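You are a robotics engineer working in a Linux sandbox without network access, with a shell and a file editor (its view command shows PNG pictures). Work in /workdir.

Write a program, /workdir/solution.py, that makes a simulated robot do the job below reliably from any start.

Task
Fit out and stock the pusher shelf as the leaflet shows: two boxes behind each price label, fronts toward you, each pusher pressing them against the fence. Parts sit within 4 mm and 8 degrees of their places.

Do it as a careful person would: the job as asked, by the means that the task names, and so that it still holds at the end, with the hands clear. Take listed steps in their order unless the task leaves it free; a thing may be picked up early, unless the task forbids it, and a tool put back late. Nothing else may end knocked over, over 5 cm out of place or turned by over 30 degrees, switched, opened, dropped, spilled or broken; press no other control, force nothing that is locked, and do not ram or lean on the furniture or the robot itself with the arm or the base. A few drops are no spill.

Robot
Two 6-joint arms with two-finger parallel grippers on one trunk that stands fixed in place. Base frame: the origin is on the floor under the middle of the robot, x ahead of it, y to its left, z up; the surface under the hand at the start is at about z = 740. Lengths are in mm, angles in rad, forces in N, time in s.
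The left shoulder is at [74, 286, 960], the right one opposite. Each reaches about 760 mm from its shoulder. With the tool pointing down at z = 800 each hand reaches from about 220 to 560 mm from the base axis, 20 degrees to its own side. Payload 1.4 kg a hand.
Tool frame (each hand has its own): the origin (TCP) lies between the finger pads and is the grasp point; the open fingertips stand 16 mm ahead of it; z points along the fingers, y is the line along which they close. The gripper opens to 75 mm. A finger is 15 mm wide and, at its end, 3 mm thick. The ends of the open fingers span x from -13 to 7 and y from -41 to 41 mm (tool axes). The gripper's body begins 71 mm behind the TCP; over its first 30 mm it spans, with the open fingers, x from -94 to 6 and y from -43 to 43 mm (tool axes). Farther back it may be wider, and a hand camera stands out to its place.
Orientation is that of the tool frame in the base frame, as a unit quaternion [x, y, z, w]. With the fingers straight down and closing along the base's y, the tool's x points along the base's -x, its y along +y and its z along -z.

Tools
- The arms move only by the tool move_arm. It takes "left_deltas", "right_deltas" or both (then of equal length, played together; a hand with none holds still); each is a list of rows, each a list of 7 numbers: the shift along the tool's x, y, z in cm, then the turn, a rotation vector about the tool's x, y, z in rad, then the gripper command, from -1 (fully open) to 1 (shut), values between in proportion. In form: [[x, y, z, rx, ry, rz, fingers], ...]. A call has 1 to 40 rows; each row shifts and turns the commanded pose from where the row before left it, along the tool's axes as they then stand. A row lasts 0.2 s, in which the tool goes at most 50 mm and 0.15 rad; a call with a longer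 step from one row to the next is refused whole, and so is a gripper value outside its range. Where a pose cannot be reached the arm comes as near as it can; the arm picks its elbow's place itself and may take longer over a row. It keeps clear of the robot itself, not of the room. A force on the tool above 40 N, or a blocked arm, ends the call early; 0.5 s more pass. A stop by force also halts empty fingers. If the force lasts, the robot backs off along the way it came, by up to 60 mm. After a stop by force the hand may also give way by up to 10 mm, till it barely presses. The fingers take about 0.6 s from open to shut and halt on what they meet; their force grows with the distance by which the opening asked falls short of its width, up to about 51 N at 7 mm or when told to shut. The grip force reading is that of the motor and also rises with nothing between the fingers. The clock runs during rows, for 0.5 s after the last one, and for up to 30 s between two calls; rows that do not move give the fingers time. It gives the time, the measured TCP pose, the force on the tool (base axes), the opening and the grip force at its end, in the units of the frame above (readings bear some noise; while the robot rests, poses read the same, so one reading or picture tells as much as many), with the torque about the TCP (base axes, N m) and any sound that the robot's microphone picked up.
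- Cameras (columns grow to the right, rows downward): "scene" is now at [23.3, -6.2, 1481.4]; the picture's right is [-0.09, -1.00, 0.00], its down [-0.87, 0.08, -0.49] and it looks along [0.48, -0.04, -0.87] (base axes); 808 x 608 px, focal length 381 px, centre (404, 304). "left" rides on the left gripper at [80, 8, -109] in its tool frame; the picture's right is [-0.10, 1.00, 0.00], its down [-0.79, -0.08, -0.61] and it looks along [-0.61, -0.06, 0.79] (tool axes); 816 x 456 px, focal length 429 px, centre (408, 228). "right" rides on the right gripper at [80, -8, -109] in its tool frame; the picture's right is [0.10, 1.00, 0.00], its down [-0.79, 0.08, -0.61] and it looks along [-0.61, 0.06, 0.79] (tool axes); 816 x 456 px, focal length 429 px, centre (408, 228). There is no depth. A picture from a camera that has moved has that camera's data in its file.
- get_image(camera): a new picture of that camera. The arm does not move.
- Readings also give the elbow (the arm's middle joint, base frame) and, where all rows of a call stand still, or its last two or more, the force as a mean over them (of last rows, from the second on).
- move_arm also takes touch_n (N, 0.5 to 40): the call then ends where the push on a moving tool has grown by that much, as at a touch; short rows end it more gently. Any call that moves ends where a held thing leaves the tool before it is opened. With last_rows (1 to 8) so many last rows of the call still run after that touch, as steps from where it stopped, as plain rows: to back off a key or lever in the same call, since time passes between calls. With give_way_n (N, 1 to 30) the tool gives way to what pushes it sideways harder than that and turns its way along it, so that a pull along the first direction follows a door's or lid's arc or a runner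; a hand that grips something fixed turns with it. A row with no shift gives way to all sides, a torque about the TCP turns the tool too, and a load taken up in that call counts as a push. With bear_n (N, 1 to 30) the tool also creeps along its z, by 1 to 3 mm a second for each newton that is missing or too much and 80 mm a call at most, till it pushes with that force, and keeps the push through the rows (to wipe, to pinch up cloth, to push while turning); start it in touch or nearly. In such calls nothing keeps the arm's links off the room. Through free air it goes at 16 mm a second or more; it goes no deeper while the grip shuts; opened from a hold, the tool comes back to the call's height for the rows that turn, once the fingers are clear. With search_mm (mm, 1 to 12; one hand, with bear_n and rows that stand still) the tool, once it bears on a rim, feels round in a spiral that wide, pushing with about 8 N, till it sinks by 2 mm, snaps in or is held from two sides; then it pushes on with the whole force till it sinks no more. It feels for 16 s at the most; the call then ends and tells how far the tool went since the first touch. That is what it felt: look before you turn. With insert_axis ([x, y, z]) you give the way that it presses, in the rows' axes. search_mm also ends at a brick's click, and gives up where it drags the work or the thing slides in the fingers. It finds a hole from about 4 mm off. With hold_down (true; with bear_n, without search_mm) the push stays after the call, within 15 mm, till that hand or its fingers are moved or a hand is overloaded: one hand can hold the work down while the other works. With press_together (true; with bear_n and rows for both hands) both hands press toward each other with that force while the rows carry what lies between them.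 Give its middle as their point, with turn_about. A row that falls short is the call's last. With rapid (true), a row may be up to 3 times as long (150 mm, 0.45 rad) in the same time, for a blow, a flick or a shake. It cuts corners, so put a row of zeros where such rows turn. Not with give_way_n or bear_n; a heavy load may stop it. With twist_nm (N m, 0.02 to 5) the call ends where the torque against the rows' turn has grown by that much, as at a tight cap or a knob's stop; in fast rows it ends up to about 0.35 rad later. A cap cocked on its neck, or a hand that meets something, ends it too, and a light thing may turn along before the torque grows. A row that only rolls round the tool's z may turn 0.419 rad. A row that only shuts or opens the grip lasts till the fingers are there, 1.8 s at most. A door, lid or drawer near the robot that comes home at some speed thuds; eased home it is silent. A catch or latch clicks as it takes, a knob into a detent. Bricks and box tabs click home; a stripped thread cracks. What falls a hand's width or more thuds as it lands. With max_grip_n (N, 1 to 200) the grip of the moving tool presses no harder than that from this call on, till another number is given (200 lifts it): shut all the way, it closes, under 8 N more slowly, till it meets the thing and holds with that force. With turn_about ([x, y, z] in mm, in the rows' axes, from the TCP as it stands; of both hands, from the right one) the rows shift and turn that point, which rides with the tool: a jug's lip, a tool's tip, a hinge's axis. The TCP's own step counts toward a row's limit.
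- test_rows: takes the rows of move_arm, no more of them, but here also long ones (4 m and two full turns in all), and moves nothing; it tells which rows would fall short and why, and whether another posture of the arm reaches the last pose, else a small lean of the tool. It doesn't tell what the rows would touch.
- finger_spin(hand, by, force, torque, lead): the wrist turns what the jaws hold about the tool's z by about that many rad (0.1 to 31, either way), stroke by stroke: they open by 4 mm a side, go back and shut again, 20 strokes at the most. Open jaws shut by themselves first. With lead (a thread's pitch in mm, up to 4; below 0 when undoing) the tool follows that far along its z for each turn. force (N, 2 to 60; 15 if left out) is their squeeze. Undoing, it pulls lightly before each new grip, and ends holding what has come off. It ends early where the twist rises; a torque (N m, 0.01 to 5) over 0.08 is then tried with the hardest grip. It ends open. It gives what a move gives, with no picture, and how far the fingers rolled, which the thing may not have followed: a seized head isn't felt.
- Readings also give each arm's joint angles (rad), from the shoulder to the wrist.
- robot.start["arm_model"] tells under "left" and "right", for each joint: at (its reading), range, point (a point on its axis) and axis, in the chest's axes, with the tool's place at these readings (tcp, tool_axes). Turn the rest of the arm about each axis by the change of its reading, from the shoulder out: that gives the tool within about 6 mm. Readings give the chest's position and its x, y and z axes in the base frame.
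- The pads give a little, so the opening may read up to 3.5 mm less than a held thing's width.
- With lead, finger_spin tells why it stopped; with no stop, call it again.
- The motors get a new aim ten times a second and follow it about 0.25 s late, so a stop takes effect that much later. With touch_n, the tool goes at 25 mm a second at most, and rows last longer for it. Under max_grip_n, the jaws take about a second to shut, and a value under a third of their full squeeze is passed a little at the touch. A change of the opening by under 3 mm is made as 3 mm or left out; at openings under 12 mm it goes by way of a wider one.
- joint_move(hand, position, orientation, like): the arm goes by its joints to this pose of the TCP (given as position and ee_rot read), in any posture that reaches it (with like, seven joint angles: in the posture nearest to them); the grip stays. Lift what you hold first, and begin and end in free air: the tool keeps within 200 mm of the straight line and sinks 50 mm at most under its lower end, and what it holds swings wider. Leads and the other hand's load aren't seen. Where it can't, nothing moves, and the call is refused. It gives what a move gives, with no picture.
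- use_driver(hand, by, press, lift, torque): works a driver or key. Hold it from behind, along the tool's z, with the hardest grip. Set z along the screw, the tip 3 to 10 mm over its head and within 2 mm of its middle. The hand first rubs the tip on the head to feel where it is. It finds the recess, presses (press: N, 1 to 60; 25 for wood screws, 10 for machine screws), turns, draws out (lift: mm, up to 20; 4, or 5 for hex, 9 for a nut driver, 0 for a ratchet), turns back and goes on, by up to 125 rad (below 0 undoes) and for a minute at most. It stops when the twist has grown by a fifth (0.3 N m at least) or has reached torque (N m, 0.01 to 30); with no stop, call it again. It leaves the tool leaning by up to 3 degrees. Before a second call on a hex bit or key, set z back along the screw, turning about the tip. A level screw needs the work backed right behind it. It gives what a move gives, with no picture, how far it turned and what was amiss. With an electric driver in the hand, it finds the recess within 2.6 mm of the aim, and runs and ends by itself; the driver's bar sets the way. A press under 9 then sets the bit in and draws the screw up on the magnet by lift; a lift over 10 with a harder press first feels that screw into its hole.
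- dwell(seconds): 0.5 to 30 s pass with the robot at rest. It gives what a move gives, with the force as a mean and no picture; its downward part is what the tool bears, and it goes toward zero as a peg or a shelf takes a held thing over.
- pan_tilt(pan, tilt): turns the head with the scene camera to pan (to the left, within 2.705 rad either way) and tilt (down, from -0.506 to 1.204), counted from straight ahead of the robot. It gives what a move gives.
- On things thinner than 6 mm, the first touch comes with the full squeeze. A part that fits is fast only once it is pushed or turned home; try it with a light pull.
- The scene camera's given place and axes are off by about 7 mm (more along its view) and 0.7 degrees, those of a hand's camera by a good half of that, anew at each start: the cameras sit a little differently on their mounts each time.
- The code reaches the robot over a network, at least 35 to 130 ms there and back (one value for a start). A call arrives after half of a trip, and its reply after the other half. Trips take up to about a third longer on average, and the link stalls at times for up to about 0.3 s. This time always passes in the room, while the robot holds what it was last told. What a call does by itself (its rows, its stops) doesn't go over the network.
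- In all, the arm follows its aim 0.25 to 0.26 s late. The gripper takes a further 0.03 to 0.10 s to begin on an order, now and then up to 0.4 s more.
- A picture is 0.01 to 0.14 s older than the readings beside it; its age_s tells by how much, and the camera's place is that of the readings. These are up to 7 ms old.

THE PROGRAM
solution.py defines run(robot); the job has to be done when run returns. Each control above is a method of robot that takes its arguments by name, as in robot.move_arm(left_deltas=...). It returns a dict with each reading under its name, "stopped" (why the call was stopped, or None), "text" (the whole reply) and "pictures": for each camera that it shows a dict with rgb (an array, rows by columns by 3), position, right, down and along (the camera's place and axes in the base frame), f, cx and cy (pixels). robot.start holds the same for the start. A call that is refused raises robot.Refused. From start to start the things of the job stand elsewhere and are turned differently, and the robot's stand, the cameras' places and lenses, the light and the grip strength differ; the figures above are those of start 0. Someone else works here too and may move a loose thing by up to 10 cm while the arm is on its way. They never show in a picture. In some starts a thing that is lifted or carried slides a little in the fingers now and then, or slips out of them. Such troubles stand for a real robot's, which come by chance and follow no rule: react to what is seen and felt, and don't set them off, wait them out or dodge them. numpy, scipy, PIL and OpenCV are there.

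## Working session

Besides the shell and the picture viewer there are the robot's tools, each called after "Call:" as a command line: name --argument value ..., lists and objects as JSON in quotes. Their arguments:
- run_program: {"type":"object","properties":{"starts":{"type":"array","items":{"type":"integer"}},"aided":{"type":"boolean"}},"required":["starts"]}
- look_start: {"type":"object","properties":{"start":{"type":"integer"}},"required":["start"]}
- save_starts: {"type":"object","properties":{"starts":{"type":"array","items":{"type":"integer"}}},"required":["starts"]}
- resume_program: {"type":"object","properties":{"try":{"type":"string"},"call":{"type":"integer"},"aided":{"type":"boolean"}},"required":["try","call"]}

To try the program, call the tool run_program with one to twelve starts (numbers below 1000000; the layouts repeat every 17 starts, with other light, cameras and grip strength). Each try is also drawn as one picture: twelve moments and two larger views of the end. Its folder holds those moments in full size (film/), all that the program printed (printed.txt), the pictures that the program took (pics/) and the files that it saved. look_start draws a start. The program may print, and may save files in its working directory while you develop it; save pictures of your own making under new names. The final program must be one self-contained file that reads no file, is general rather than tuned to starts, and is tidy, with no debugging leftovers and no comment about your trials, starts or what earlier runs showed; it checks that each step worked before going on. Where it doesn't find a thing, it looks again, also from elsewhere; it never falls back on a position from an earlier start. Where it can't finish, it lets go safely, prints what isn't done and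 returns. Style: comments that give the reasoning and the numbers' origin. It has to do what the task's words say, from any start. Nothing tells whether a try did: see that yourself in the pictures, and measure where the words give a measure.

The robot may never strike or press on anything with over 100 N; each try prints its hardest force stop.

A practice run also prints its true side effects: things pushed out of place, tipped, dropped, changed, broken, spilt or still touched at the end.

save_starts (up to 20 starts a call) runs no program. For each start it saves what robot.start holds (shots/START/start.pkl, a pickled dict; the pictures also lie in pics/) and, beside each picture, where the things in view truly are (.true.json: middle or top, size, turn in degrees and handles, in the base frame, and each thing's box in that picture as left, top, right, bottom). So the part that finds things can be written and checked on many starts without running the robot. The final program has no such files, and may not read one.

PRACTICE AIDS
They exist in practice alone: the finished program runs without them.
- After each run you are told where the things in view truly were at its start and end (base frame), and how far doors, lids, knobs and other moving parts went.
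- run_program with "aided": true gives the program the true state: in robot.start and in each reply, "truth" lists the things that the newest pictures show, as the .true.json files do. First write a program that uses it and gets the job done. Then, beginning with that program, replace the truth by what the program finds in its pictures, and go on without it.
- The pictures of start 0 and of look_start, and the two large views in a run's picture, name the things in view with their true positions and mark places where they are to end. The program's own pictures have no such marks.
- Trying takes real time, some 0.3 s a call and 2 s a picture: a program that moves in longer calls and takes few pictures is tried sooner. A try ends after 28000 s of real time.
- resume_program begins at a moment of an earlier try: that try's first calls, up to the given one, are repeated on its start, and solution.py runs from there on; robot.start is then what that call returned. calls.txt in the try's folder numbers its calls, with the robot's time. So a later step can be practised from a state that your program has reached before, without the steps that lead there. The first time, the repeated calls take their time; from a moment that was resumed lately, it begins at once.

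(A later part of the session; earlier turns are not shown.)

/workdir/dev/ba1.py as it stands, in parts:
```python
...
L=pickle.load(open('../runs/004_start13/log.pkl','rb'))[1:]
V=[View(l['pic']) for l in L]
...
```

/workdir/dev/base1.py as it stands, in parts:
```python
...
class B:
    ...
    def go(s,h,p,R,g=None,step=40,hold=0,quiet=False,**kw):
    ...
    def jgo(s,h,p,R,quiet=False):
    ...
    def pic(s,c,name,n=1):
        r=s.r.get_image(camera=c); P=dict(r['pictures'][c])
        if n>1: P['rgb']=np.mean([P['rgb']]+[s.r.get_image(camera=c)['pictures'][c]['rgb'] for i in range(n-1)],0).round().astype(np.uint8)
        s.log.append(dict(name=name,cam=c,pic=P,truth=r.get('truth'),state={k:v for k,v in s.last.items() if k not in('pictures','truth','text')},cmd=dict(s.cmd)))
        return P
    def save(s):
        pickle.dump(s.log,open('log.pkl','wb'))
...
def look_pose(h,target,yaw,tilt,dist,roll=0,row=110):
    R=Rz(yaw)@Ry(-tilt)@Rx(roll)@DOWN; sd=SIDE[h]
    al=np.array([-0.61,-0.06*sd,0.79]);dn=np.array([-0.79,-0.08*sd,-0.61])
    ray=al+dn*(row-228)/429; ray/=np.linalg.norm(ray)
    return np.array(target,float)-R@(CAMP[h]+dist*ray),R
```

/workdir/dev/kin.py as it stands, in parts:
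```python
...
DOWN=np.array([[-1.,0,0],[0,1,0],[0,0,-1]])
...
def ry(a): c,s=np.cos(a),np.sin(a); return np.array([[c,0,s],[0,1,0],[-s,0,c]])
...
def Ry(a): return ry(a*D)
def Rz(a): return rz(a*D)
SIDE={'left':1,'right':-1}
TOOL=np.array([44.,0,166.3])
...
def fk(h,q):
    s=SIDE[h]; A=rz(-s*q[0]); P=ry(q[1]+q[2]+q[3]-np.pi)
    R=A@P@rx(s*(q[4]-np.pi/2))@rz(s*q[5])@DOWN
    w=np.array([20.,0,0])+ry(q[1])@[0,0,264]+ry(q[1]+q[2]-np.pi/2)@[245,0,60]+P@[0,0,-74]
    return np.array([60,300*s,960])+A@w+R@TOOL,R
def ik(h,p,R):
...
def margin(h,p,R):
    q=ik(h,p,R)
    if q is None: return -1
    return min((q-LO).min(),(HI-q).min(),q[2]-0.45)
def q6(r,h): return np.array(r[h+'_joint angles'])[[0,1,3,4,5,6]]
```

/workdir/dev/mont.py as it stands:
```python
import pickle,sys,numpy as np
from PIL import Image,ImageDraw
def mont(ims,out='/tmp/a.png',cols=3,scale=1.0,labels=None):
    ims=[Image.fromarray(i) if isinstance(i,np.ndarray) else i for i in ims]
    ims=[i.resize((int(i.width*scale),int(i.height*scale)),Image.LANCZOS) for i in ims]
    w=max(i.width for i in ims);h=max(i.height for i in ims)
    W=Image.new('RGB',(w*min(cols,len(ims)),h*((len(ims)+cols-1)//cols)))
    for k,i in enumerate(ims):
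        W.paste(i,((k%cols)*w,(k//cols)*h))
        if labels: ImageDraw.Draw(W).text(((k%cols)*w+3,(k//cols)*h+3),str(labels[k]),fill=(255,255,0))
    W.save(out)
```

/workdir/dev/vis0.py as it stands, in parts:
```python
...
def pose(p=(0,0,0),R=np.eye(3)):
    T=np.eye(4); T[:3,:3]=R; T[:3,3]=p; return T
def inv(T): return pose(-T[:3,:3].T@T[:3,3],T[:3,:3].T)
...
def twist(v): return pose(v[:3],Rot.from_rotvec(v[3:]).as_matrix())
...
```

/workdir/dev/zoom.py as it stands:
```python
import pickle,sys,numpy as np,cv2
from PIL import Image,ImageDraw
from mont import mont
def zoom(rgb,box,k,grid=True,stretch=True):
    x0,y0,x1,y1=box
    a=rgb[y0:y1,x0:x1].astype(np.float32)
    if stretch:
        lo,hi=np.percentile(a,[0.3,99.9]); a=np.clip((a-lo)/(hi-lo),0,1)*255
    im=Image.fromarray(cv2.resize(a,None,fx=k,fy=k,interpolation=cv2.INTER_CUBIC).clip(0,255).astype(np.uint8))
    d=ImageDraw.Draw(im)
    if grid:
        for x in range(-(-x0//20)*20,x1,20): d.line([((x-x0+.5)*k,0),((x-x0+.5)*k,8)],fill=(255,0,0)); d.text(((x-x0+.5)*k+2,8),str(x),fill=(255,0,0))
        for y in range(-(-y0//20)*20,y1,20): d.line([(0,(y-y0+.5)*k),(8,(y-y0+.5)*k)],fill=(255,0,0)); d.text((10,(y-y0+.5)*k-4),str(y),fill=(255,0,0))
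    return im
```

View /tmp/a.png

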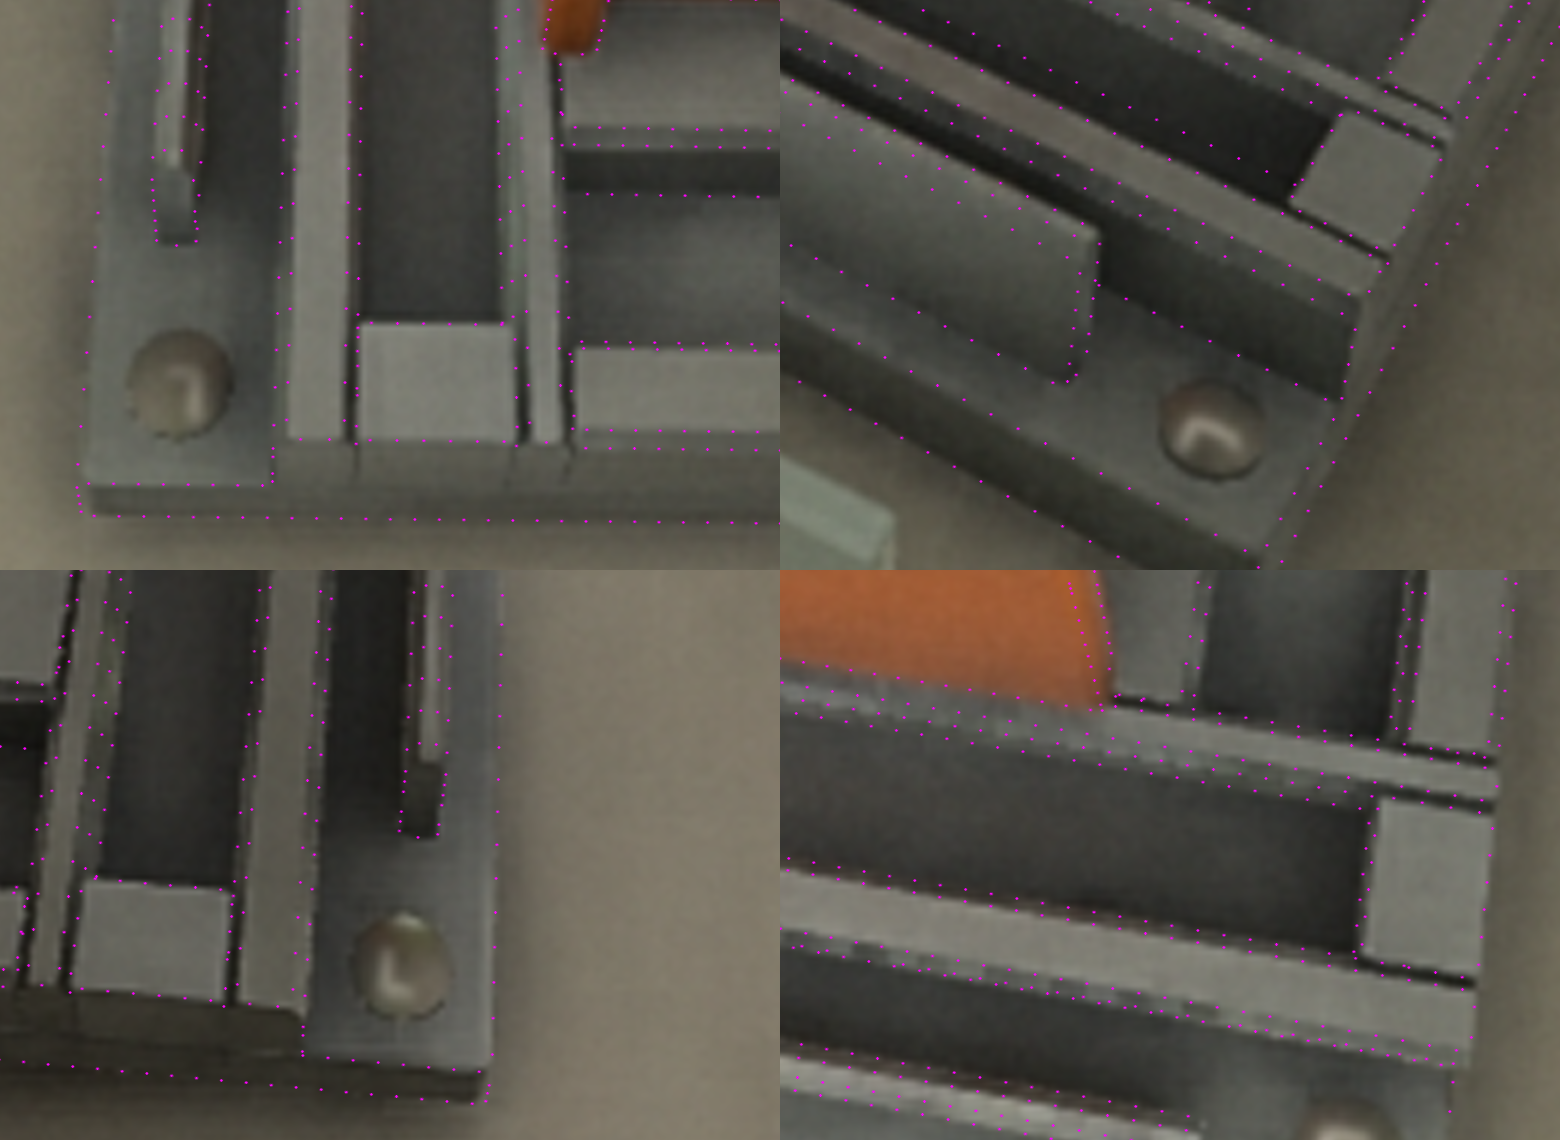

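```bash
cd /workdir/dev; export OMP_NUM_THREADS=1 OPENBLAS_NUM_THREADS=1; cat > /tmp/t.py <<'E'
import sys; sys.path.insert(0,'/workdir/dev')
from ba1 import *
from scipy.optimize import least_squares
par,res=pickle.load(open('/tmp/res3.pkl','rb'))
def axes(h,q):
    J=[];p,R=fk(h,q)
    for j in range(6):
        d=np.zeros(6);d[j]=1e-4;p1,R1=fk(h,q+d);J.append(np.r_[(p1-p),Rot.from_matrix(R1@R.T).as_rotvec()]/1e-4)
    return np.array(J).T
def grav(h,q):
    def U(q):
        p,R=fk(h,q); e=264*np.cos(q[1]); w=e+(ry(q[1]+q[2]-np.pi/2)@[245,0,60])[2]
        return 9.81e-3*(1.2*e/2+1.0*(e+w)/2+0.4*w+0.9*(p+R@[-40,0,-110])[2])
    return np.array([-(U(q+np.eye(6)[j]*1e-4)-U(q))/1e-4 for j in range(6)])
for h in SIDE:
    I=[i for i in use if L[i]['cam']==h]
    Q=[q6(L[i]['state'],h) for i in I]
    Tr=[pose(L[i]['state'][h+'_position'],Rot.from_quat(L[i]['state'][h+'_ee_rot']).as_matrix()) for i in I]
    Q=[ik(h,T[:3,3],T[:3,:3]) for T in Tr]
    M=inv(Tr[0])@V[I[0]].T0
    G=[grav(h,q) for q in Q]
    def f(x):
        r=[]
        for i,q,g in zip(I,Q,G):
            T=pose(*fk(h,q+x[:6]*D+x[12:18]*g*D))@M@twist(np.r_[x[6:9],x[9:12]*D]); E=inv(T)@pose([0,0,-.8])@res[i]
            r+=[*E[:3,3],*(Rot.from_matrix(E[:3,:3]).as_rotvec()/D*3)]
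        return np.r_[r,x[:6]/5,x[6:9]/3,x[9:12]/.3,x[12:18]/2]
    s=least_squares(f,np.zeros(18)); x=s.x
    print(h,'off',x[:6],'mount',x[6:12],'compl',x[12:],'rms',s.fun[:-18].reshape(-1,6).std(0))
    for i,q,g in zip(I,Q,G):
        T=pose([0,0,-.8])@res[i]@inv(M@twist(np.r_[x[6:9],x[9:12]*D])); qp=q6(L[i-1]['state'],h)
        print(i,'q',(q/D).round(0),'dq',(ik(h,T[:3,3],T[:3,:3])-q)/D,'g',g[1:5].round(1),'dir',np.sign((q-qp).round(2)).astype(int))
E
python3 /tmp/t.py
```

```text
left off [ 0.1  -2.01  0.22 -1.44  0.36  1.38] mount [-2.65 -3.43  3.57  0.25  0.24  0.25] compl [0.   0.12 0.27 1.1  0.8  0.  ] rms [1.08 0.73 0.81 0.43 0.66 0.54]
20 q [ 31.  24. 101.  55.  90.  31.] dq [-0.02 -1.19  1.37 -1.31  0.37  1.39] g [ 7.2  4.1 -0.   0. ] dir [ 1  1  1 -1  0  1]
21 q [25. 49. 67. 82. 82. 24.] dq [-0.   -1.22  1.97 -2.41  0.33  1.29] g [ 9.7  4.  -0.4  0.1] dir [-1  1 -1  1 -1 -1]
22 q [ 39.  -2. 132.  32.  96.  18.] dq [ 0.25 -1.53  1.31 -0.86  0.45  1.4 ] g [ 4.1  4.4  0.3 -0. ] dir [ 1 -1  1 -1  1 -1]
23 q [ 38.  24. 102.  55.  90. -42.] dq [ 0.33 -0.93  1.23 -1.54  0.43  1.62] g [ 7.1  4.1 -0.  -0. ] dir [ 0  1 -1  1 -1 -1]
24 q [ 21.   8. 118.  47.  72. -68.] dq [ 0.2  -1.47  1.25 -1.27  0.5   1.4 ] g [5.3 4.2 0.1 0.1] dir [-1 -1  1 -1 -1 -1]
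25 q [ 27.  55.  48.  76.  90. -63.] dq [ 0.01 -1.55  2.8  -2.4   0.26  1.51] g [10.6  4.4 -0.  -0. ] dir [ 1  1 -1  1  1  1]
26 q [ 34.  27.  93.  54.  77. -65.] dq [ 0.2  -1.02  1.39 -1.49  0.73  1.51] g [7.8 4.4 0.1 0.1] dir [ 1 -1  1 -1 -1 -1]
27 q [ 56.  20. 104.  38.  99.  25.] dq [ 0.43 -0.66  1.13 -1.01  0.76  1.62] g [ 7.1  4.5  0.3 -0.1] dir [ 1 -1  1 -1  1  1]
28 q [12. 19. 96. 65. 90. 12.] dq [-0.27 -1.41  1.33 -1.31 -0.17  1.01] g [ 6.8  4.3 -0.   0. ] dir [-1 -1 -1  1 -1 -1]
right off [ 0.47 -4.53  2.54 -2.73 -0.23 -3.8 ] mount [ 8.59 -3.2   0.63  0.22 -0.   -0.26] compl [-0.    0.29 -0.09  2.21  3.37  0.01] rms [2.69 2.63 2.05 1.24 1.12 0.95]
0 q [36. 33. 68. 79. 90. 36.] dq [ 0.61 -2.4   2.95 -3.47 -0.41 -3.61] g [ 8.5  4.4 -0.   0. ] dir [ 1  1 -1 -1  0  1]
1 q [ 18.  18. 112.  50.  90.  18.] dq [ 0.41 -2.71  2.41 -2.71 -0.41 -3.86] g [ 6.3  3.9 -0.   0. ] dir [-1 -1  1 -1  0 -1]
2 q [14. 43. 80. 76. 85. 13.] dq [ 0.1  -2.39  3.39 -4.41 -0.4  -4.15] g [ 8.9  3.8 -0.4  0. ] dir [-1  1 -1  1 -1 -1]
3 q [ 20.  -8. 141.  27.  90.  -0.] dq [ 0.64 -3.51  1.4  -0.74 -0.15 -3.7 ] g [3.2 4.2 0.4 0. ] dir [ 1 -1  1 -1  1 -1]
4 q [ 24.  14. 117.  49.  90. -56.] dq [ 1.19 -2.31  1.7  -2.58  0.04 -2.87] g [ 5.8  3.9 -0.  -0. ] dir [ 1  1 -1  1  0 -1]
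5 q [ -2.   8. 123.  51.  65. -93.] dq [ 0.36 -3.33  2.19 -2.64  0.09 -3.91] g [ 5.   4.  -0.   0.2] dir [-1 -1  1  1 -1 -1]
6 q [ -2.  25.  99.  56.  65. -92.] dq [ 0.07 -3.11  3.07 -3.65  0.12 -4.01] g [ 7.3  4.2 -0.   0.2] dir [ 1  1 -1  1  0  1]
7 q [ 30.  36.  78.  66.  90. -60.] dq [ 1.05 -1.99  2.39 -3.4   0.06 -3.02] g [ 8.8  4.4 -0.  -0. ] dir [ 1  1 -1  1  1  1]
8 q [ 16.  45.  70.  65.  90. -74.] dq [ 0.81 -2.62  3.75 -4.13 -0.07 -3.53] g [ 9.7  4.4 -0.  -0. ] dir [-1  1 -1 -1  1 -1]
9 q [ 15.  53.  54.  72.  90. -15.] dq [ 0.39 -3.28  5.1  -4.65 -0.24 -4.06] g [10.4  4.4 -0.  -0. ] dir [-1  1 -1  1  0  1]
10 q [13. 54. 54. 72. 90. 13.] dq [ 0.14 -3.91  6.26 -5.29 -0.48 -4.24] g [10.5  4.4 -0.   0. ] dir [-1  1 -1  1  0  1]
11 q [38. 33. 91. 57. 90. 38.] dq [ 0.58 -1.97  2.47 -3.13 -0.43 -3.5 ] g [ 8.2  4.2 -0.   0. ] dir [ 1 -1  1 -1 -1  1]
12 q [ 45.   7. 124.  29.  95.  14.] dq [ 1.25 -2.15  1.35 -1.66  0.2  -3.11] g [ 5.3  4.3  0.3 -0. ] dir [ 1 -1  1 -1  1 -1]
13 q [32. 60. 40. 80. 90. 11.] dq [ 0.64 -4.11  7.18 -5.79 -0.22 -3.67] g [10.9  4.4 -0.   0. ] dir [-1  1 -1  1 -1 -1]
14 q [ -6.  23. 101.  58.  80. -96.] dq [ 0.4  -3.08  3.05 -3.54 -0.13 -3.86] g [ 7.   4.2 -0.   0. ] dir [-1 -1  1 -1 -1 -1]
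15 q [-0. 29. 92. 59. 90. -1.] dq [-0.58 -0.21 -0.3  -1.45 -0.95 -5.37] g [ 7.9  4.2 -0.   0. ] dir [ 1  1 -1  1  1  1]
19 q [ -5. -18. 148.  51.  75. -95.] dq [ 0.48 -4.19  1.24 -0.91  0.01 -3.63] g [ 1.7  4.  -0.   0.1] dir [ 1 -1  1 -1 -1 -1]
```

```bash
cd /workdir/dev; export OMP_NUM_THREADS=1 OPENBLAS_NUM_THREADS=1; cat > /tmp/t.py <<'E'
import sys; sys.path.insert(0,'/workdir/dev')
from ba1 import *
from scipy.optimize import least_squares
par,res=pickle.load(open('/tmp/res3.pkl','rb'))
def grav(h,q):
    def U(q):
        p,R=fk(h,q); e=264*np.cos(q[1]); w=e+(ry(q[1]+q[2]-np.pi/2)@[245,0,60])[2]
        return 9.81e-3*(1.2*e/2+1.0*(e+w)/2+0.4*w+0.9*(p+R@[-40,0,-110])[2])
    return np.array([-(U(q+np.eye(6)[j]*1e-4)-U(q))/1e-4 for j in range(6)])
for h in SIDE:
    I=[i for i in use if L[i]['cam']==h and i!=15]
    Tr=[pose(L[i]['state'][h+'_position'],Rot.from_quat(L[i]['state'][h+'_ee_rot']).as_matrix()) for i in I]
    Q=[ik(h,T[:3,3],T[:3,:3]) for T in Tr]
    M=inv(Tr[0])@V[I[0]].T0
    G=[grav(h,q) for q in Q]
    for name,sd in [('off+compl',[5]*6+[3]*3+[.3]*3+[2]*6+[1e-3]*12),('+base',[5]*6+[3]*3+[.3]*3+[2]*6+[3]*3+[2]*3+[1e-3]*6),('+toolrot',[5]*6+[3]*3+[3]*3+[2]*6+[1e-3]*12),('+gain',[5]*6+[3]*3+[.3]*3+[2]*6+[1e-3]*6+[2]*6)]:
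      def f(x):
        r=[]
        for i,q,g in zip(I,Q,G):
            B=pose([60,300*SIDE[h],900])
            T=B@twist(np.r_[x[18:21],x[21:24]*D])@inv(B)@pose(*fk(h,q+x[:6]*D+x[12:18]*g*D+x[24:]*D*(q-Q[0])))@M@twist(np.r_[x[6:9],x[9:12]*D]); E=pose([0,0,-.8])@res[i]
            r+=[*(E[:3,3]-T[:3,3]),*(Rot.from_matrix(E[:3,:3]@T[:3,:3].T).as_rotvec()/D*4)]
        return np.r_[r,x/sd*.5]
      s=least_squares(f,np.zeros(30)); x=s.x
      print(h,name,'off',x[:6],'mount',x[6:12],'compl',x[12:18],x[18:],'\n    rms',s.fun[:-30].reshape(-1,6).std(0))
      if name=='off+compl': print(np.c_[I,s.fun[:-30].reshape(-1,6)].round(1))
E
python3 /tmp/t.py
```

```text
left off+compl off [ 0.06 -2.18  0.28 -1.21  0.28  1.35] mount [-2.77 -4.34  4.53  0.33  0.31  0.31] compl [-0.    0.13  0.21  1.48  1.05  0.01] [-0.  0. -0.  0. -0. -0.  0. -0. -0. -0. -0. -0.] 
    rms [0.49 1.09 0.9  0.96 0.44 0.39]
[[20.  -0.2  0.7  0.3  0.4  0.4  0.5]
 [21.  -0.4  1.1 -0.5 -0.6 -0.4  0.2]
 [22.  -0.7  0.   0.4  0.4 -0.3 -0.4]
 [23.  -0.5 -1.6 -0.6  0.5  0.3  0. ]
 [24.   0.4 -0.3  0.9 -0.2 -0.2 -0.4]
 [25.  -1.3  0.9 -0.1 -0.8 -0.7  0.9]
 [26.   0.1 -0.3  0.   0.8 -0.5  0.2]
 [27.  -0.9 -1.7 -1.9  1.2 -1.   0.1]
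 [28.  -0.   1.7  1.4 -2.1  0.1 -0.1]]
left +base off [-0.16  0.17 -0.29 -1.16 -0.21  1.16] mount [-2.   -2.37  3.02  0.33  0.25  0.25] compl [-0.    0.07  0.14  1.    2.01  0.01] [-3.08  0.63 -1.66 -0.12 -1.23  0.03 -0.   -0.    0.   -0.   -0.   -0.  ] 
    rms [0.1  0.41 0.33 0.27 0.24 0.42]
left +toolrot off [ 0.06 -2.19  0.26 -1.21  0.27  2.24] mount [-0.84 -4.41  4.49  0.34 -0.22  1.02] compl [-0.    0.13  0.22  1.49  1.05  0.01] [-0.  0. -0.  0. -0. -0.  0. -0. -0. -0. -0. -0.] 
    rms [0.49 1.09 0.9  0.96 0.44 0.39]
left +gain off [ 0.07 -3.87  0.88 -1.14  0.31  1.33] mount [-2.74 -4.55  4.88  0.35  0.29  0.3 ] compl [0.   0.35 0.06 1.23 0.88 0.02] [-0.   -0.   -0.    0.   -0.   -0.    0.52 -1.48 -0.13 -0.39  0.12 -0.04] 
    rms [0.5  0.78 0.91 0.89 0.43 0.59]
right off+compl off [ 0.52 -4.41  3.18 -2.81 -0.28 -3.72] mount [ 8.94 -3.65  0.35  0.28 -0.05 -0.3 ] compl [-0.    0.27 -0.23  2.46  3.24 -0.03] [-0. -0.  0. -0. -0.  0.  0.  0. -0. -0. -0. -0.] 
    rms [1.5  2.59 1.76 0.94 1.6  0.48]
[[ 0.  -0.6 -0.  -1.6  1.   0.2 -0.1]
 [ 1.  -0.4 -1.1  0.2  0.4  1.4  0.1]
 [ 2.  -1.3 -3.5 -1.6  1.6  0.6 -0.4]
 [ 3.   0.9  0.2  3.7 -0.7  1.4  0.3]
 [ 4.   0.2  4.1  0.5 -1.6  0.7 -0.9]
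 [ 5.   0.1  0.1  1.3  0.9 -0.4  0.2]
 [ 6.  -1.2 -2.1  0.6  0.8 -2.6 -0.6]
 [ 7.  -1.4  3.8 -0.9 -0.7 -1.3 -0.8]
 [ 8.  -2.3  1.7 -0.6 -0.4 -1.9  0.3]
 [ 9.  -2.8 -2.6 -0.7  0.5 -1.9  0.8]
 [10.  -4.6 -4.9 -0.9  1.6 -2.2  0.6]
 [11.  -0.2  0.3 -1.9  0.3  1.3 -0.6]
 [12.   0.3  4.4 -0.  -1.3 -0.1 -0.1]
 [13.  -4.  -2.  -1.6  1.2 -1.8  0.2]
 [14.  -1.6 -0.  -0.1  0.1 -1.3  0.1]
 [19.  -0.9  0.5  4.4  0.5  3.2 -0.5]]
right +base off [-0.07 -0.47 -0.38 -3.   -0.66 -4.35] mount [ 6.14  0.25 -0.84  0.53 -0.02 -0.2 ] compl [-0.    0.06  0.11  1.02  1.56  0.01] [-12.52   0.55  -0.07  -0.2   -0.4   -0.01  -0.    -0.    -0.    -0.    -0.    -0.  ] 
    rms [0.63 0.46 0.23 0.22 0.37 0.47]
right +toolrot off [ 0.52 -4.41  3.17 -2.81 -0.28 -0.42] mount [ 1.64 -4.06  0.03  0.29  1.97 -2.91] compl [ 0.    0.27 -0.23  2.46  3.24 -0.03] [-0. -0.  0. -0. -0.  0.  0.  0. -0. -0. -0. -0.] 
    rms [1.5  2.59 1.76 0.94 1.6  0.48]
right +gain off [ 0.78 -2.38  7.01 -4.82 -0.32 -3.6 ] mount [ 8.03 -0.06 -1.05  0.22 -0.1  -0.31] compl [ 0.   -0.03 -0.63  0.87 -2.64 -0.02] [-0.    0.    0.   -0.   -0.    0.    0.82  0.11 -1.92 -2.39 -2.38  0.13] 
    rms [1.67 1.83 1.22 0.71 1.17 0.92]
```

```bash
cd /workdir; cat dev/kin.py dev/base1.py > solution.py; cat >> solution.py <<'E'
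def run(robot):
    b=B(robot)
    b.go('left',[250,480,1020],Rz(45)@DOWN)
    b.go('right',[250,-480,1020],Rz(-45)@DOWN)
    b.pic('scene','scene0')
    b.jgo('right',[330,-420,900],Ry(15)@DOWN)
    b.jgo('left',[300,560,930],Rz(30)@Ry(15)@DOWN)
    for g in (-1,-0.5,0,0.5,0.7,0.92,1,-1):
        b.last=robot.move_arm(left_deltas=[[0,0,0,0,0,0,g]]*2,right_deltas=[[0,0,0,0,0,0,g]]*2)
        print(g,b.last['left_gripper_width'],b.last['right_gripper_width'],b.last['left_grip_force'],b.last['right_grip_force'],b.last['clock'])
        b.pic('left',f'g{g}'); b.pic('right',f'g{g}')
    # the left camera looks level at the right gripper
    p,R=look_pose('left',[330,-150,1000],-90,50,330,row=100); print(p,margin('left',p,R))
    b.jgo('left',p,R)
    for yaw in (0,-45,-80,45,90,135):
        Rr=Rz(yaw)@DOWN; pr=np.array([330,-150,1090])+Rr@TOOL
        b.jgo('right',pr,Rr); b.pic('left',f'yaw{yaw}')
    b.pic('scene','scene1')
    b.save()
E
```

```text
(no output)
```

Call:
run_program --starts '[13]'

```text
start 13: the program ran to its end; ended at 53 s after 43 calls; force stops 0; side effects: none; picture: runs/005_start13/film.png
truly, at the start (base frame, mm): shelf divider middle [423.0, -276.0, 773.0], turned -84.0 degrees; shelf divider middle [413.0, -325.0, 773.0], turned -92.0 degrees; shelf divider middle [421.0, -410.0, 773.0], turned -105.0 degrees; shelf divider middle [252.0, -491.0, 773.0], turned -92.0 degrees; front fence middle [265.0, -46.0, 763.0], turned -88.0 degrees; rose soap box middle [252.0, 217.0, 781.0], turned -92.0 degrees; rose soap box middle [384.0, 210.0, 781.0], turned -91.0 degrees; tea soap box middle [323.0, 230.0, 781.0], turned -92.0 degrees; tea soap box middle [498.0, 257.0, 781.0], turned 2.0 degrees; plaster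 box middle [210.0, 339.0, 785.0], turned -85.0 degrees; plaster box middle [282.0, 387.0, 785.0], turned -115.0 degrees; price strip middle [222.0, -129.0, 755.0], turned -88.0 degrees; right pusher middle [356.0, -176.0, 788.0], slid to -0.0 (shut 0.0, open 135.0); left pusher middle [356.0, 50.0, 788.0], slid to -0.0 (shut 0.0, open 135.0); middle pusher middle [356.0, -76.0, 788.0], slid to -0.0 (shut 0.0, open 135.0); leaflet middle [688.0, -49.0, 873.0], turned -93.0 degrees
truly, at the end (base frame, mm): shelf divider middle [423.0, -276.0, 773.0], turned -84.0 degrees; shelf divider middle [413.0, -325.0, 773.0], turned -92.0 degrees; shelf divider middle [421.0, -410.0, 773.0], turned -105.0 degrees; shelf divider middle [252.0, -491.0, 773.0], turned -92.0 degrees; front fence middle [265.0, -46.0, 763.0], turned -88.0 degrees; rose soap box middle [252.0, 217.0, 781.0], turned -92.0 degrees; rose soap box middle [384.0, 210.0, 781.0], turned -91.0 degrees; tea soap box middle [323.0, 230.0, 781.0], turned -92.0 degrees; tea soap box middle [498.0, 257.0, 781.0], turned 2.0 degrees; plaster box middle [210.0, 339.0, 785.0], turned -85.0 degrees; plaster box middle [282.0, 387.0, 785.0], turned -115.0 degrees; price strip middle [222.0, -129.0, 755.0], turned -88.0 degrees; right pusher middle [356.0, -176.0, 788.0], slid to -0.0 (shut 0.0, open 135.0); middle pusher middle [356.0, -76.0, 788.0], slid to -0.0 (shut 0.0, open 135.0); left pusher middle [356.0, 50.0, 788.0], slid to -0.0 (shut 0.0, open 135.0); leaflet middle [688.0, -49.0, 873.0], turned -93.0 degrees
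truly, parts that move: right pusher slides from 0 (shut) to 135 (open) mm: -0 at the start, -0 to -0 on the way, -0 at the end; left pusher slides from 0 (shut) to 135 (open) mm: -0 at the start, -0 to -0 on the way, -0 at the end; middle pusher slides from 0 (shut) to 135 (open) mm: -0 at the start, -0 to -0 on the way, -0 at the end
 l [ 250.  480. 1020.] err [-0.9  1.6 -0.5] [ 0.2 -0.2  0. ] F [-4.0, -4.2, -3.7] w 75.0 0.1 None [] t 2.8
 r [ 250. -480. 1020.] err [-1.3  1.5 -1.4] [-0.1  0.  -0. ] F [-2.6, 3.4, -2.5] w 75.0 0.1 None [] t 5.0
 r [ 330. -420.  900.] err [-0.4  0.3  1.5] [ 0.1  0.1 -0.4] F [-5.9, 1.1, 0.1] w 75.0 0.0 None [] t 9.0
 l [300. 560. 930.] err [-15.6 -26.6  39.4] [ 3.9 -4.5  5.5] F [-1.3, -1.4, -1.3] w 75.0 0.1 None ['left hand out of reach, approached as far as the arm can: row 12 (row 12: joint 4 at its end (1 is at the shoulder); short by 8.0 mm and 0.035 rad)'] t 12.0
-1 75.0 75.0 0.0 0.1 13.0
-0.5 56.0 56.0 0.0 0.0 14.4
0 37.9 37.9 0.0 0.1 15.8
0.5 19.0 19.0 0.1 0.2 17.3
0.7 11.1 11.1 0.0 0.0 18.7
0.92 4.1 4.1 0.1 0.1 20.1
1 0.0 0.0 39.6 39.8 21.6
-1 74.6 75.0 0.1 0.0 23.2
[ 333.44   27.02 1098.27] 0.4574954281232837
 l [ 333.4   27.  1098.3] err [-1.2  2.2 -2.5] [ 0.3  0.7 -0.1] F [-4.0, 0.9, -3.7] w 74.6 0.0 None [] t 31.8
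 r [ 286.  -150.   923.7] err [-0.3 -1.8 -0.1] [-0.3  0.1  0.1] F [4.2, 2.1, 2.3] w 75.0 0.1 None [] t 37.8
 r [ 298.9 -118.9  923.7] err [-0.2 -0.2  0.3] [ 0.2 -0.1  0.2] F [0.3, 0.9, 0.0] w 75.0 0.1 None [] t 40.4
 r [ 322.4 -106.7  923.7] err [-0.5 -0.   0.3] [ 0.2 -0.1  0.2] F [0.3, 0.2, -0.1] w 75.0 0.0 None [] t 42.7
 r [ 298.9 -181.1  923.7] err [-0.3 -0.4 -0.3] [ 0.1  0.  -0.1] F [0.1, 0.6, -0.2] w 75.0 0.1 None [] t 48.0
 r [ 330.  -194.   923.7] err [-0.5 -0.5 -0.2] [ 0.   0.2 -0.2] F [-0.6, -0.1, -0.7] w 75.0 0.0 None [] t 50.5
 r [ 361.1 -181.1  923.7] err [-1.   0.6 -0.2] [ 0.   0.  -0.1] F [-0.8, 0.3, 0.0] w 75.0 0.2 None [] t 53.0
```

```bash
cd /workdir; python3 -c "
import sys; sys.path.insert(0,'dev')
from zoom import *
L=pickle.load(open('runs/005_start13/log.pkl','rb'))
G=lambda a:(255*(a/255.)**0.6).astype(np.uint8)
mont([G(l['pic']['rgb'][::-1,::-1]) for l in [L[i] for i in (2,6,12,17,18,19,20,21,22)]],cols=3,scale=0.7)
"
```

```text
(no output)
```

View /tmp/a.png

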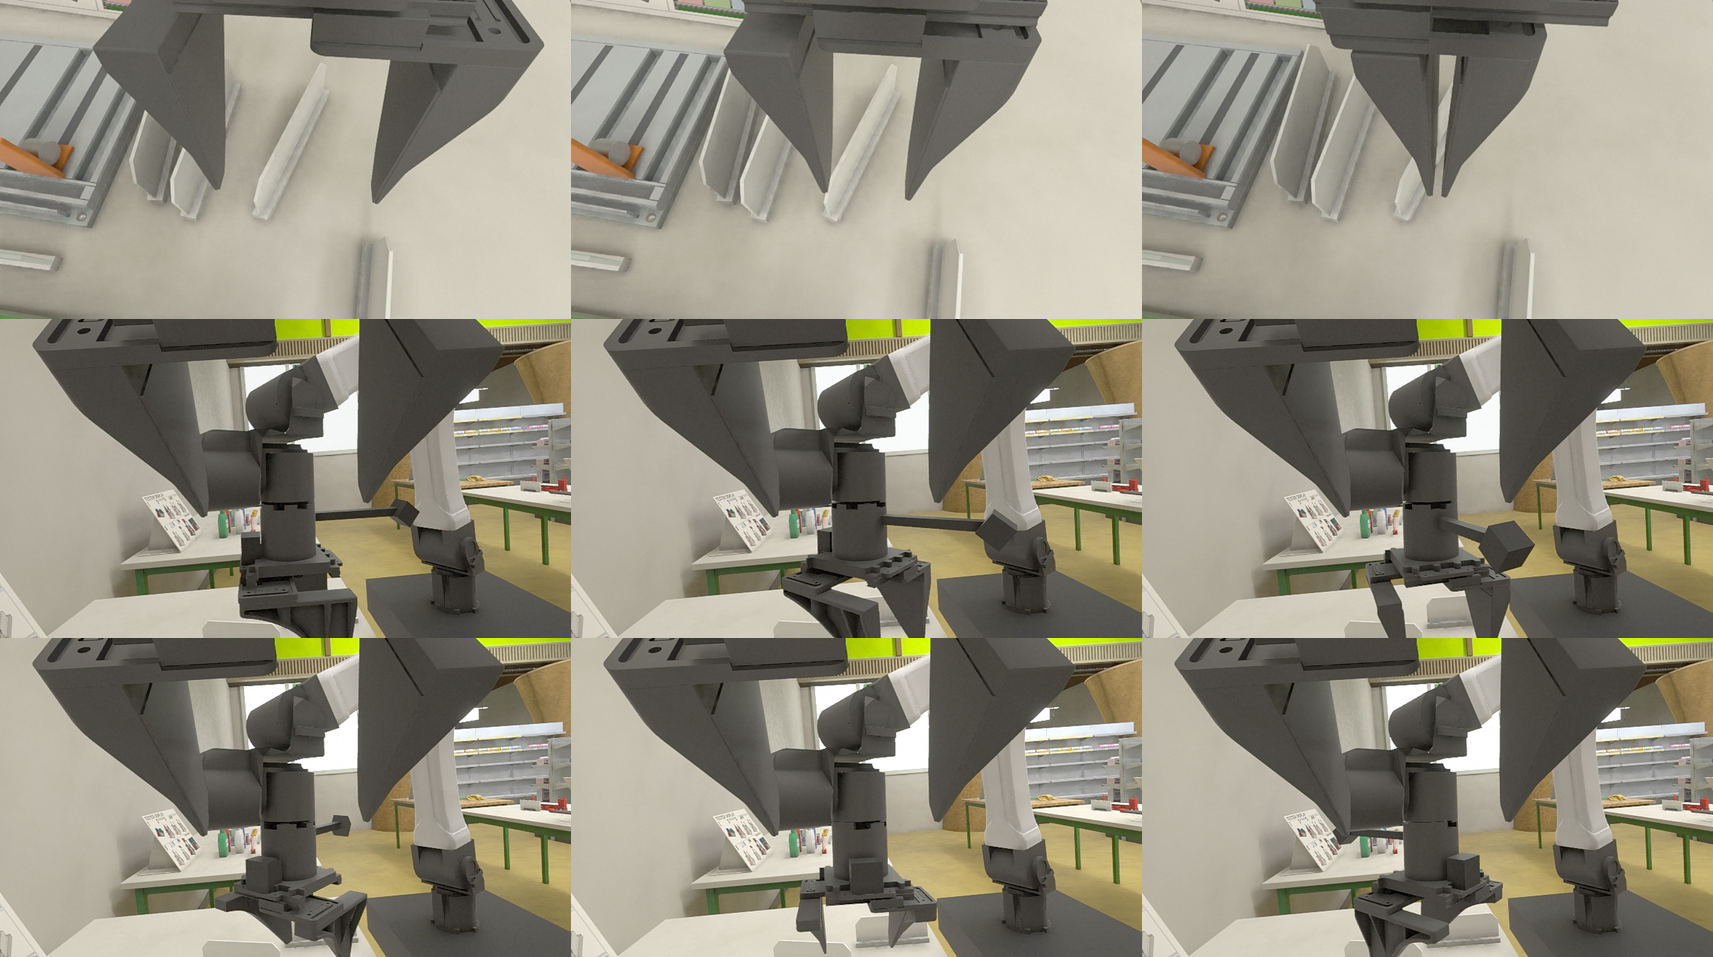

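```bash
cd /workdir; python3 -c "
import sys; sys.path.insert(0,'dev')
from zoom import *
L=pickle.load(open('runs/005_start13/log.pkl','rb'))
G=lambda a:(255*np.clip(a/110.,0,1)**1.0).astype(np.uint8)
mont([zoom(G(L[2]['pic']['rgb']),(20,150,700,456),2.2,stretch=False),zoom(G(L[1]['pic']['rgb']),(20,150,816,456),2.0,stretch=False)],cols=1)
"; cat dev/kin.py dev/base1.py > solution.py; cat >> solution.py <<'E'
def run(robot):
    b=B(robot)
    b.go('left',[250,480,1020],Rz(45)@DOWN)
    b.go('right',[250,-480,1020],Rz(-45)@DOWN)
    p,R=look_pose('left',[330,-150,960],-90,45,300,row=90); print(p,margin('left',p,R))
    b.jgo('left',p,R)
    for yaw in (0,-80,90):
        Rr=Rz(yaw)@DOWN; pr=np.array([330,-150,1110])+Rr@TOOL
        b.jgo('right',pr,Rr); b.pic('left',f'yaw{yaw}')
    b.save()
E
```

```text
(no output)
```

View /tmp/a.png

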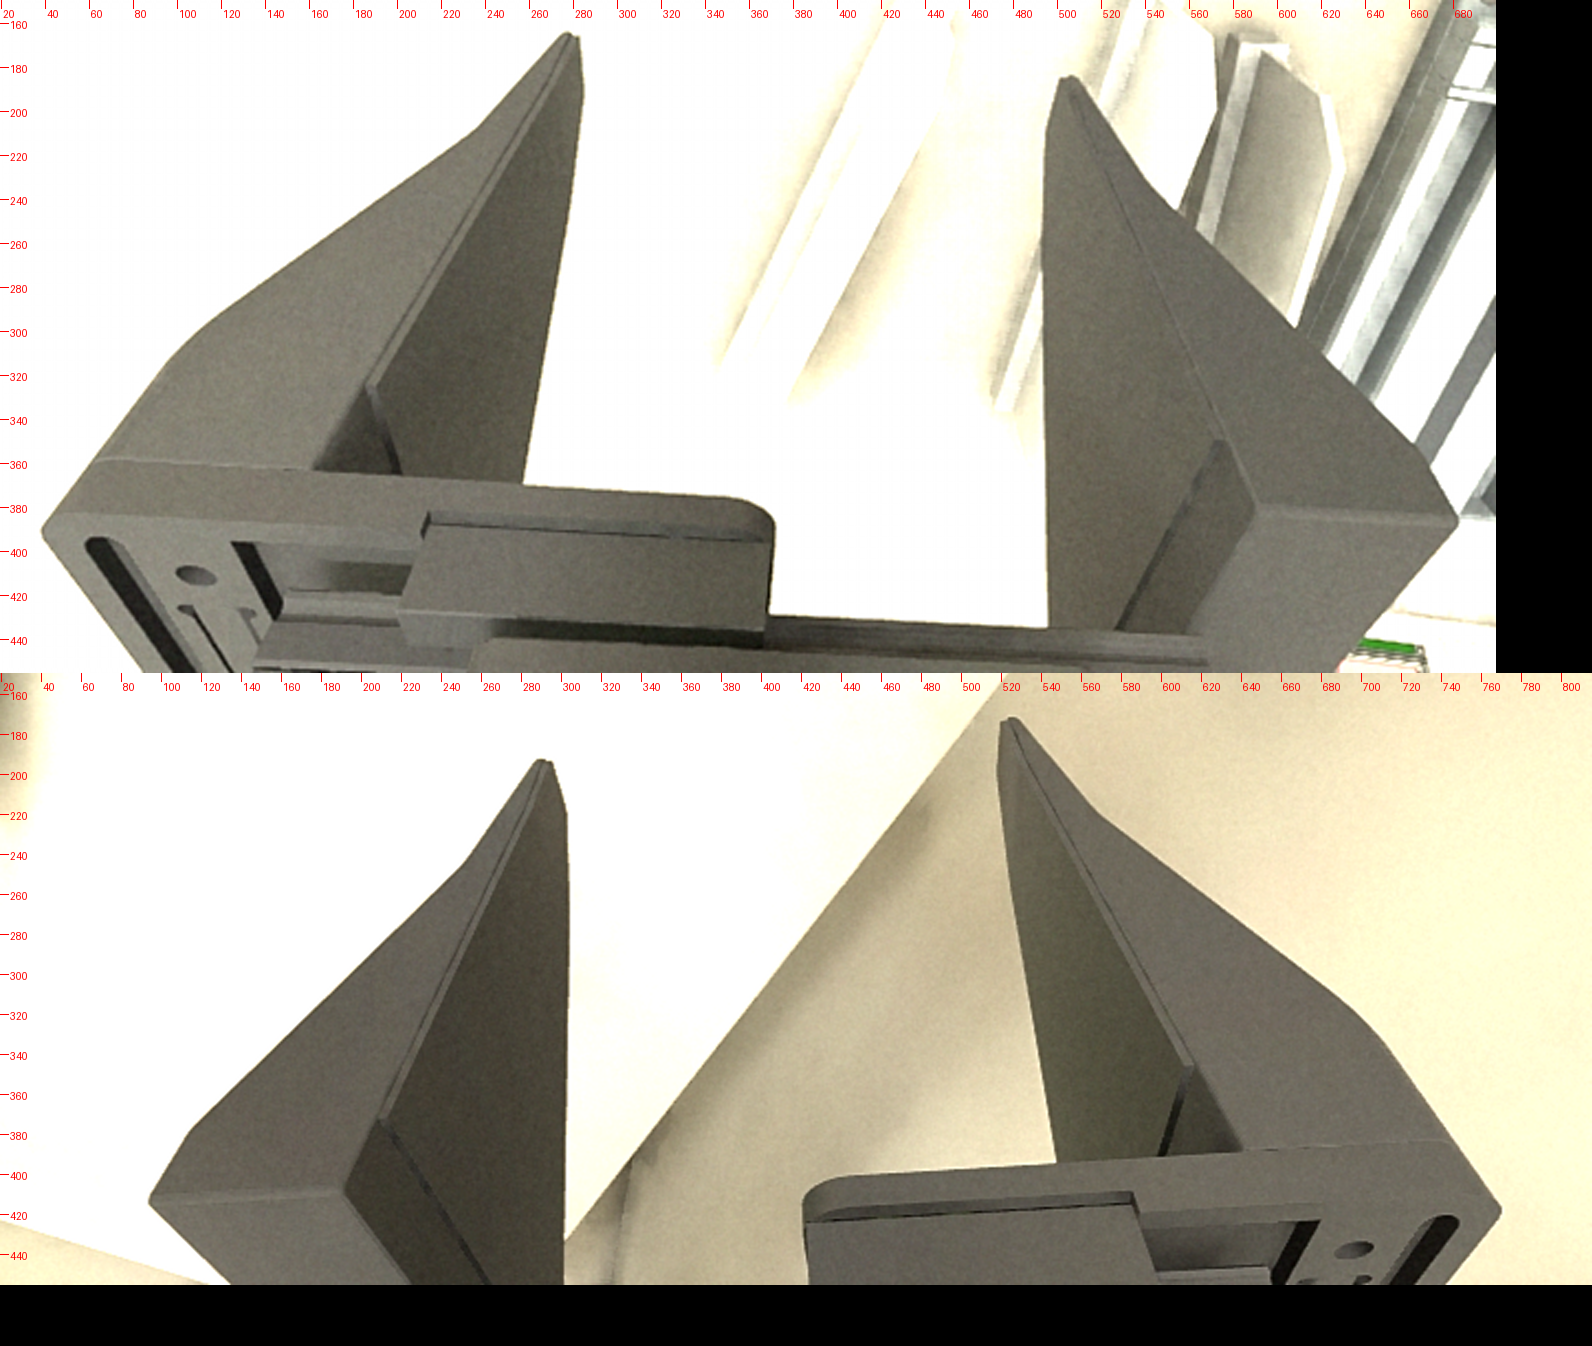

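Call:
run_program --starts '[13]'

```text
start 13: the program ran to its end; ended at 29 s after 9 calls; force stops 0; side effects: none; picture: runs/006_start13/film.png
truly, at the start (base frame, mm): shelf divider middle [423.0, -276.0, 773.0], turned -84.0 degrees; shelf divider middle [413.0, -325.0, 773.0], turned -92.0 degrees; shelf divider middle [421.0, -410.0, 773.0], turned -105.0 degrees; shelf divider middle [252.0, -491.0, 773.0], turned -92.0 degrees; front fence middle [265.0, -46.0, 763.0], turned -88.0 degrees; rose soap box middle [252.0, 217.0, 781.0], turned -92.0 degrees; rose soap box middle [384.0, 210.0, 781.0], turned -91.0 degrees; tea soap box middle [323.0, 230.0, 781.0], turned -92.0 degrees; tea soap box middle [498.0, 257.0, 781.0], turned 2.0 degrees; plaster box middle [210.0, 339.0, 785.0], turned -85.0 degrees; plaster box middle [282.0, 387.0, 785.0], turned -115.0 degrees; price strip middle [222.0, -129.0, 755.0], turned -88.0 degrees; right pusher middle [356.0, -176.0, 788.0], slid to -0.0 (shut 0.0, open 135.0); left pusher middle [356.0, 50.0, 788.0], slid to -0.0 (shut 0.0, open 135.0); middle pusher middle [356.0, -76.0, 788.0], slid to -0.0 (shut 0.0, open 135.0); leaflet middle [688.0, -49.0, 873.0], turned -93.0 degrees
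truly, at the end (base frame, mm): shelf divider middle [423.0, -276.0, 773.0], turned -84.0 degrees; shelf divider middle [413.0, -325.0, 773.0], turned -92.0 degrees; shelf divider middle [421.0, -410.0, 773.0], turned -105.0 degrees; shelf divider middle [252.0, -491.0, 773.0], turned -92.0 degrees; front fence middle [265.0, -46.0, 763.0], turned -88.0 degrees; rose soap box middle [252.0, 217.0, 781.0], turned -92.0 degrees; rose soap box middle [384.0, 210.0, 781.0], turned -91.0 degrees; tea soap box middle [323.0, 230.0, 781.0], turned -92.0 degrees; tea soap box middle [498.0, 257.0, 781.0], turned 2.0 degrees; plaster box middle [210.0, 339.0, 785.0], turned -85.0 degrees; plaster box middle [282.0, 387.0, 785.0], turned -115.0 degrees; price strip middle [222.0, -129.0, 755.0], turned -88.0 degrees; right pusher middle [356.0, -176.0, 788.0], slid to -0.0 (shut 0.0, open 135.0); middle pusher middle [356.0, -76.0, 788.0], slid to -0.0 (shut 0.0, open 135.0); left pusher middle [356.0, 50.0, 788.0], slid to -0.0 (shut 0.0, open 135.0); leaflet middle [688.0, -49.0, 873.0], turned -93.0 degrees
truly, parts that move: right pusher slides from 0 (shut) to 135 (open) mm: -0 at the start, -0 to -0 on the way, -0 at the end; left pusher slides from 0 (shut) to 135 (open) mm: -0 at the start, -0 to -0 on the way, -0 at the end; middle pusher slides from 0 (shut) to 135 (open) mm: -0 at the start, -0 to -0 on the way, -0 at the end
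 l [ 250.  480. 1020.] err [-0.9  1.6 -0.5] [ 0.2 -0.2  0. ] F [-4.0, -4.2, -3.7] w 75.0 0.1 None [] t 2.8
 r [ 250. -480. 1020.] err [-1.3  1.5 -1.4] [-0.1  0.  -0. ] F [-2.6, 3.4, -2.5] w 75.0 0.1 None [] t 5.0
[ 331.8   -12.25 1066.96] 0.5391191854009307
 l [ 331.8  -12.2 1067. ] err [ 1.5  1.2 -0.4] [0.1 0.2 0.4] F [-6.7, 4.2, -4.9] w 75.0 0.1 None [] t 12.9
 r [ 286.  -150.   943.7] err [-0.4  0.3  0.6] [ 0.1 -0.2  0.2] F [2.0, 0.0, 1.7] w 75.0 0.0 None [] t 18.5
 r [ 322.4 -106.7  943.7] err [-3.6 -1.1 -0.1] [-0.1  0.4  1.2] F [-1.5, -1.9, -0.8] w 75.0 0.1 None [] t 22.2
 r [ 330.  -194.   943.7] err [-1.1 -0.2 -0.8] [-0.2  0.2 -0.4] F [-0.9, -0.7, -1.4] w 75.0 0.2 None [] t 29.1
```

```bash
cd /workdir; python3 -c "
import sys; sys.path.insert(0,'dev')
from zoom import *
L=pickle.load(open('runs/006_start13/log.pkl','rb'))
G=lambda a:(255*(a/255.)**0.6).astype(np.uint8)
mont([zoom(G(l['pic']['rgb'][::-1,::-1]),(290,150,620,456),1.7,stretch=False) for l in L],cols=3)
"
```

```text
(no output)
```

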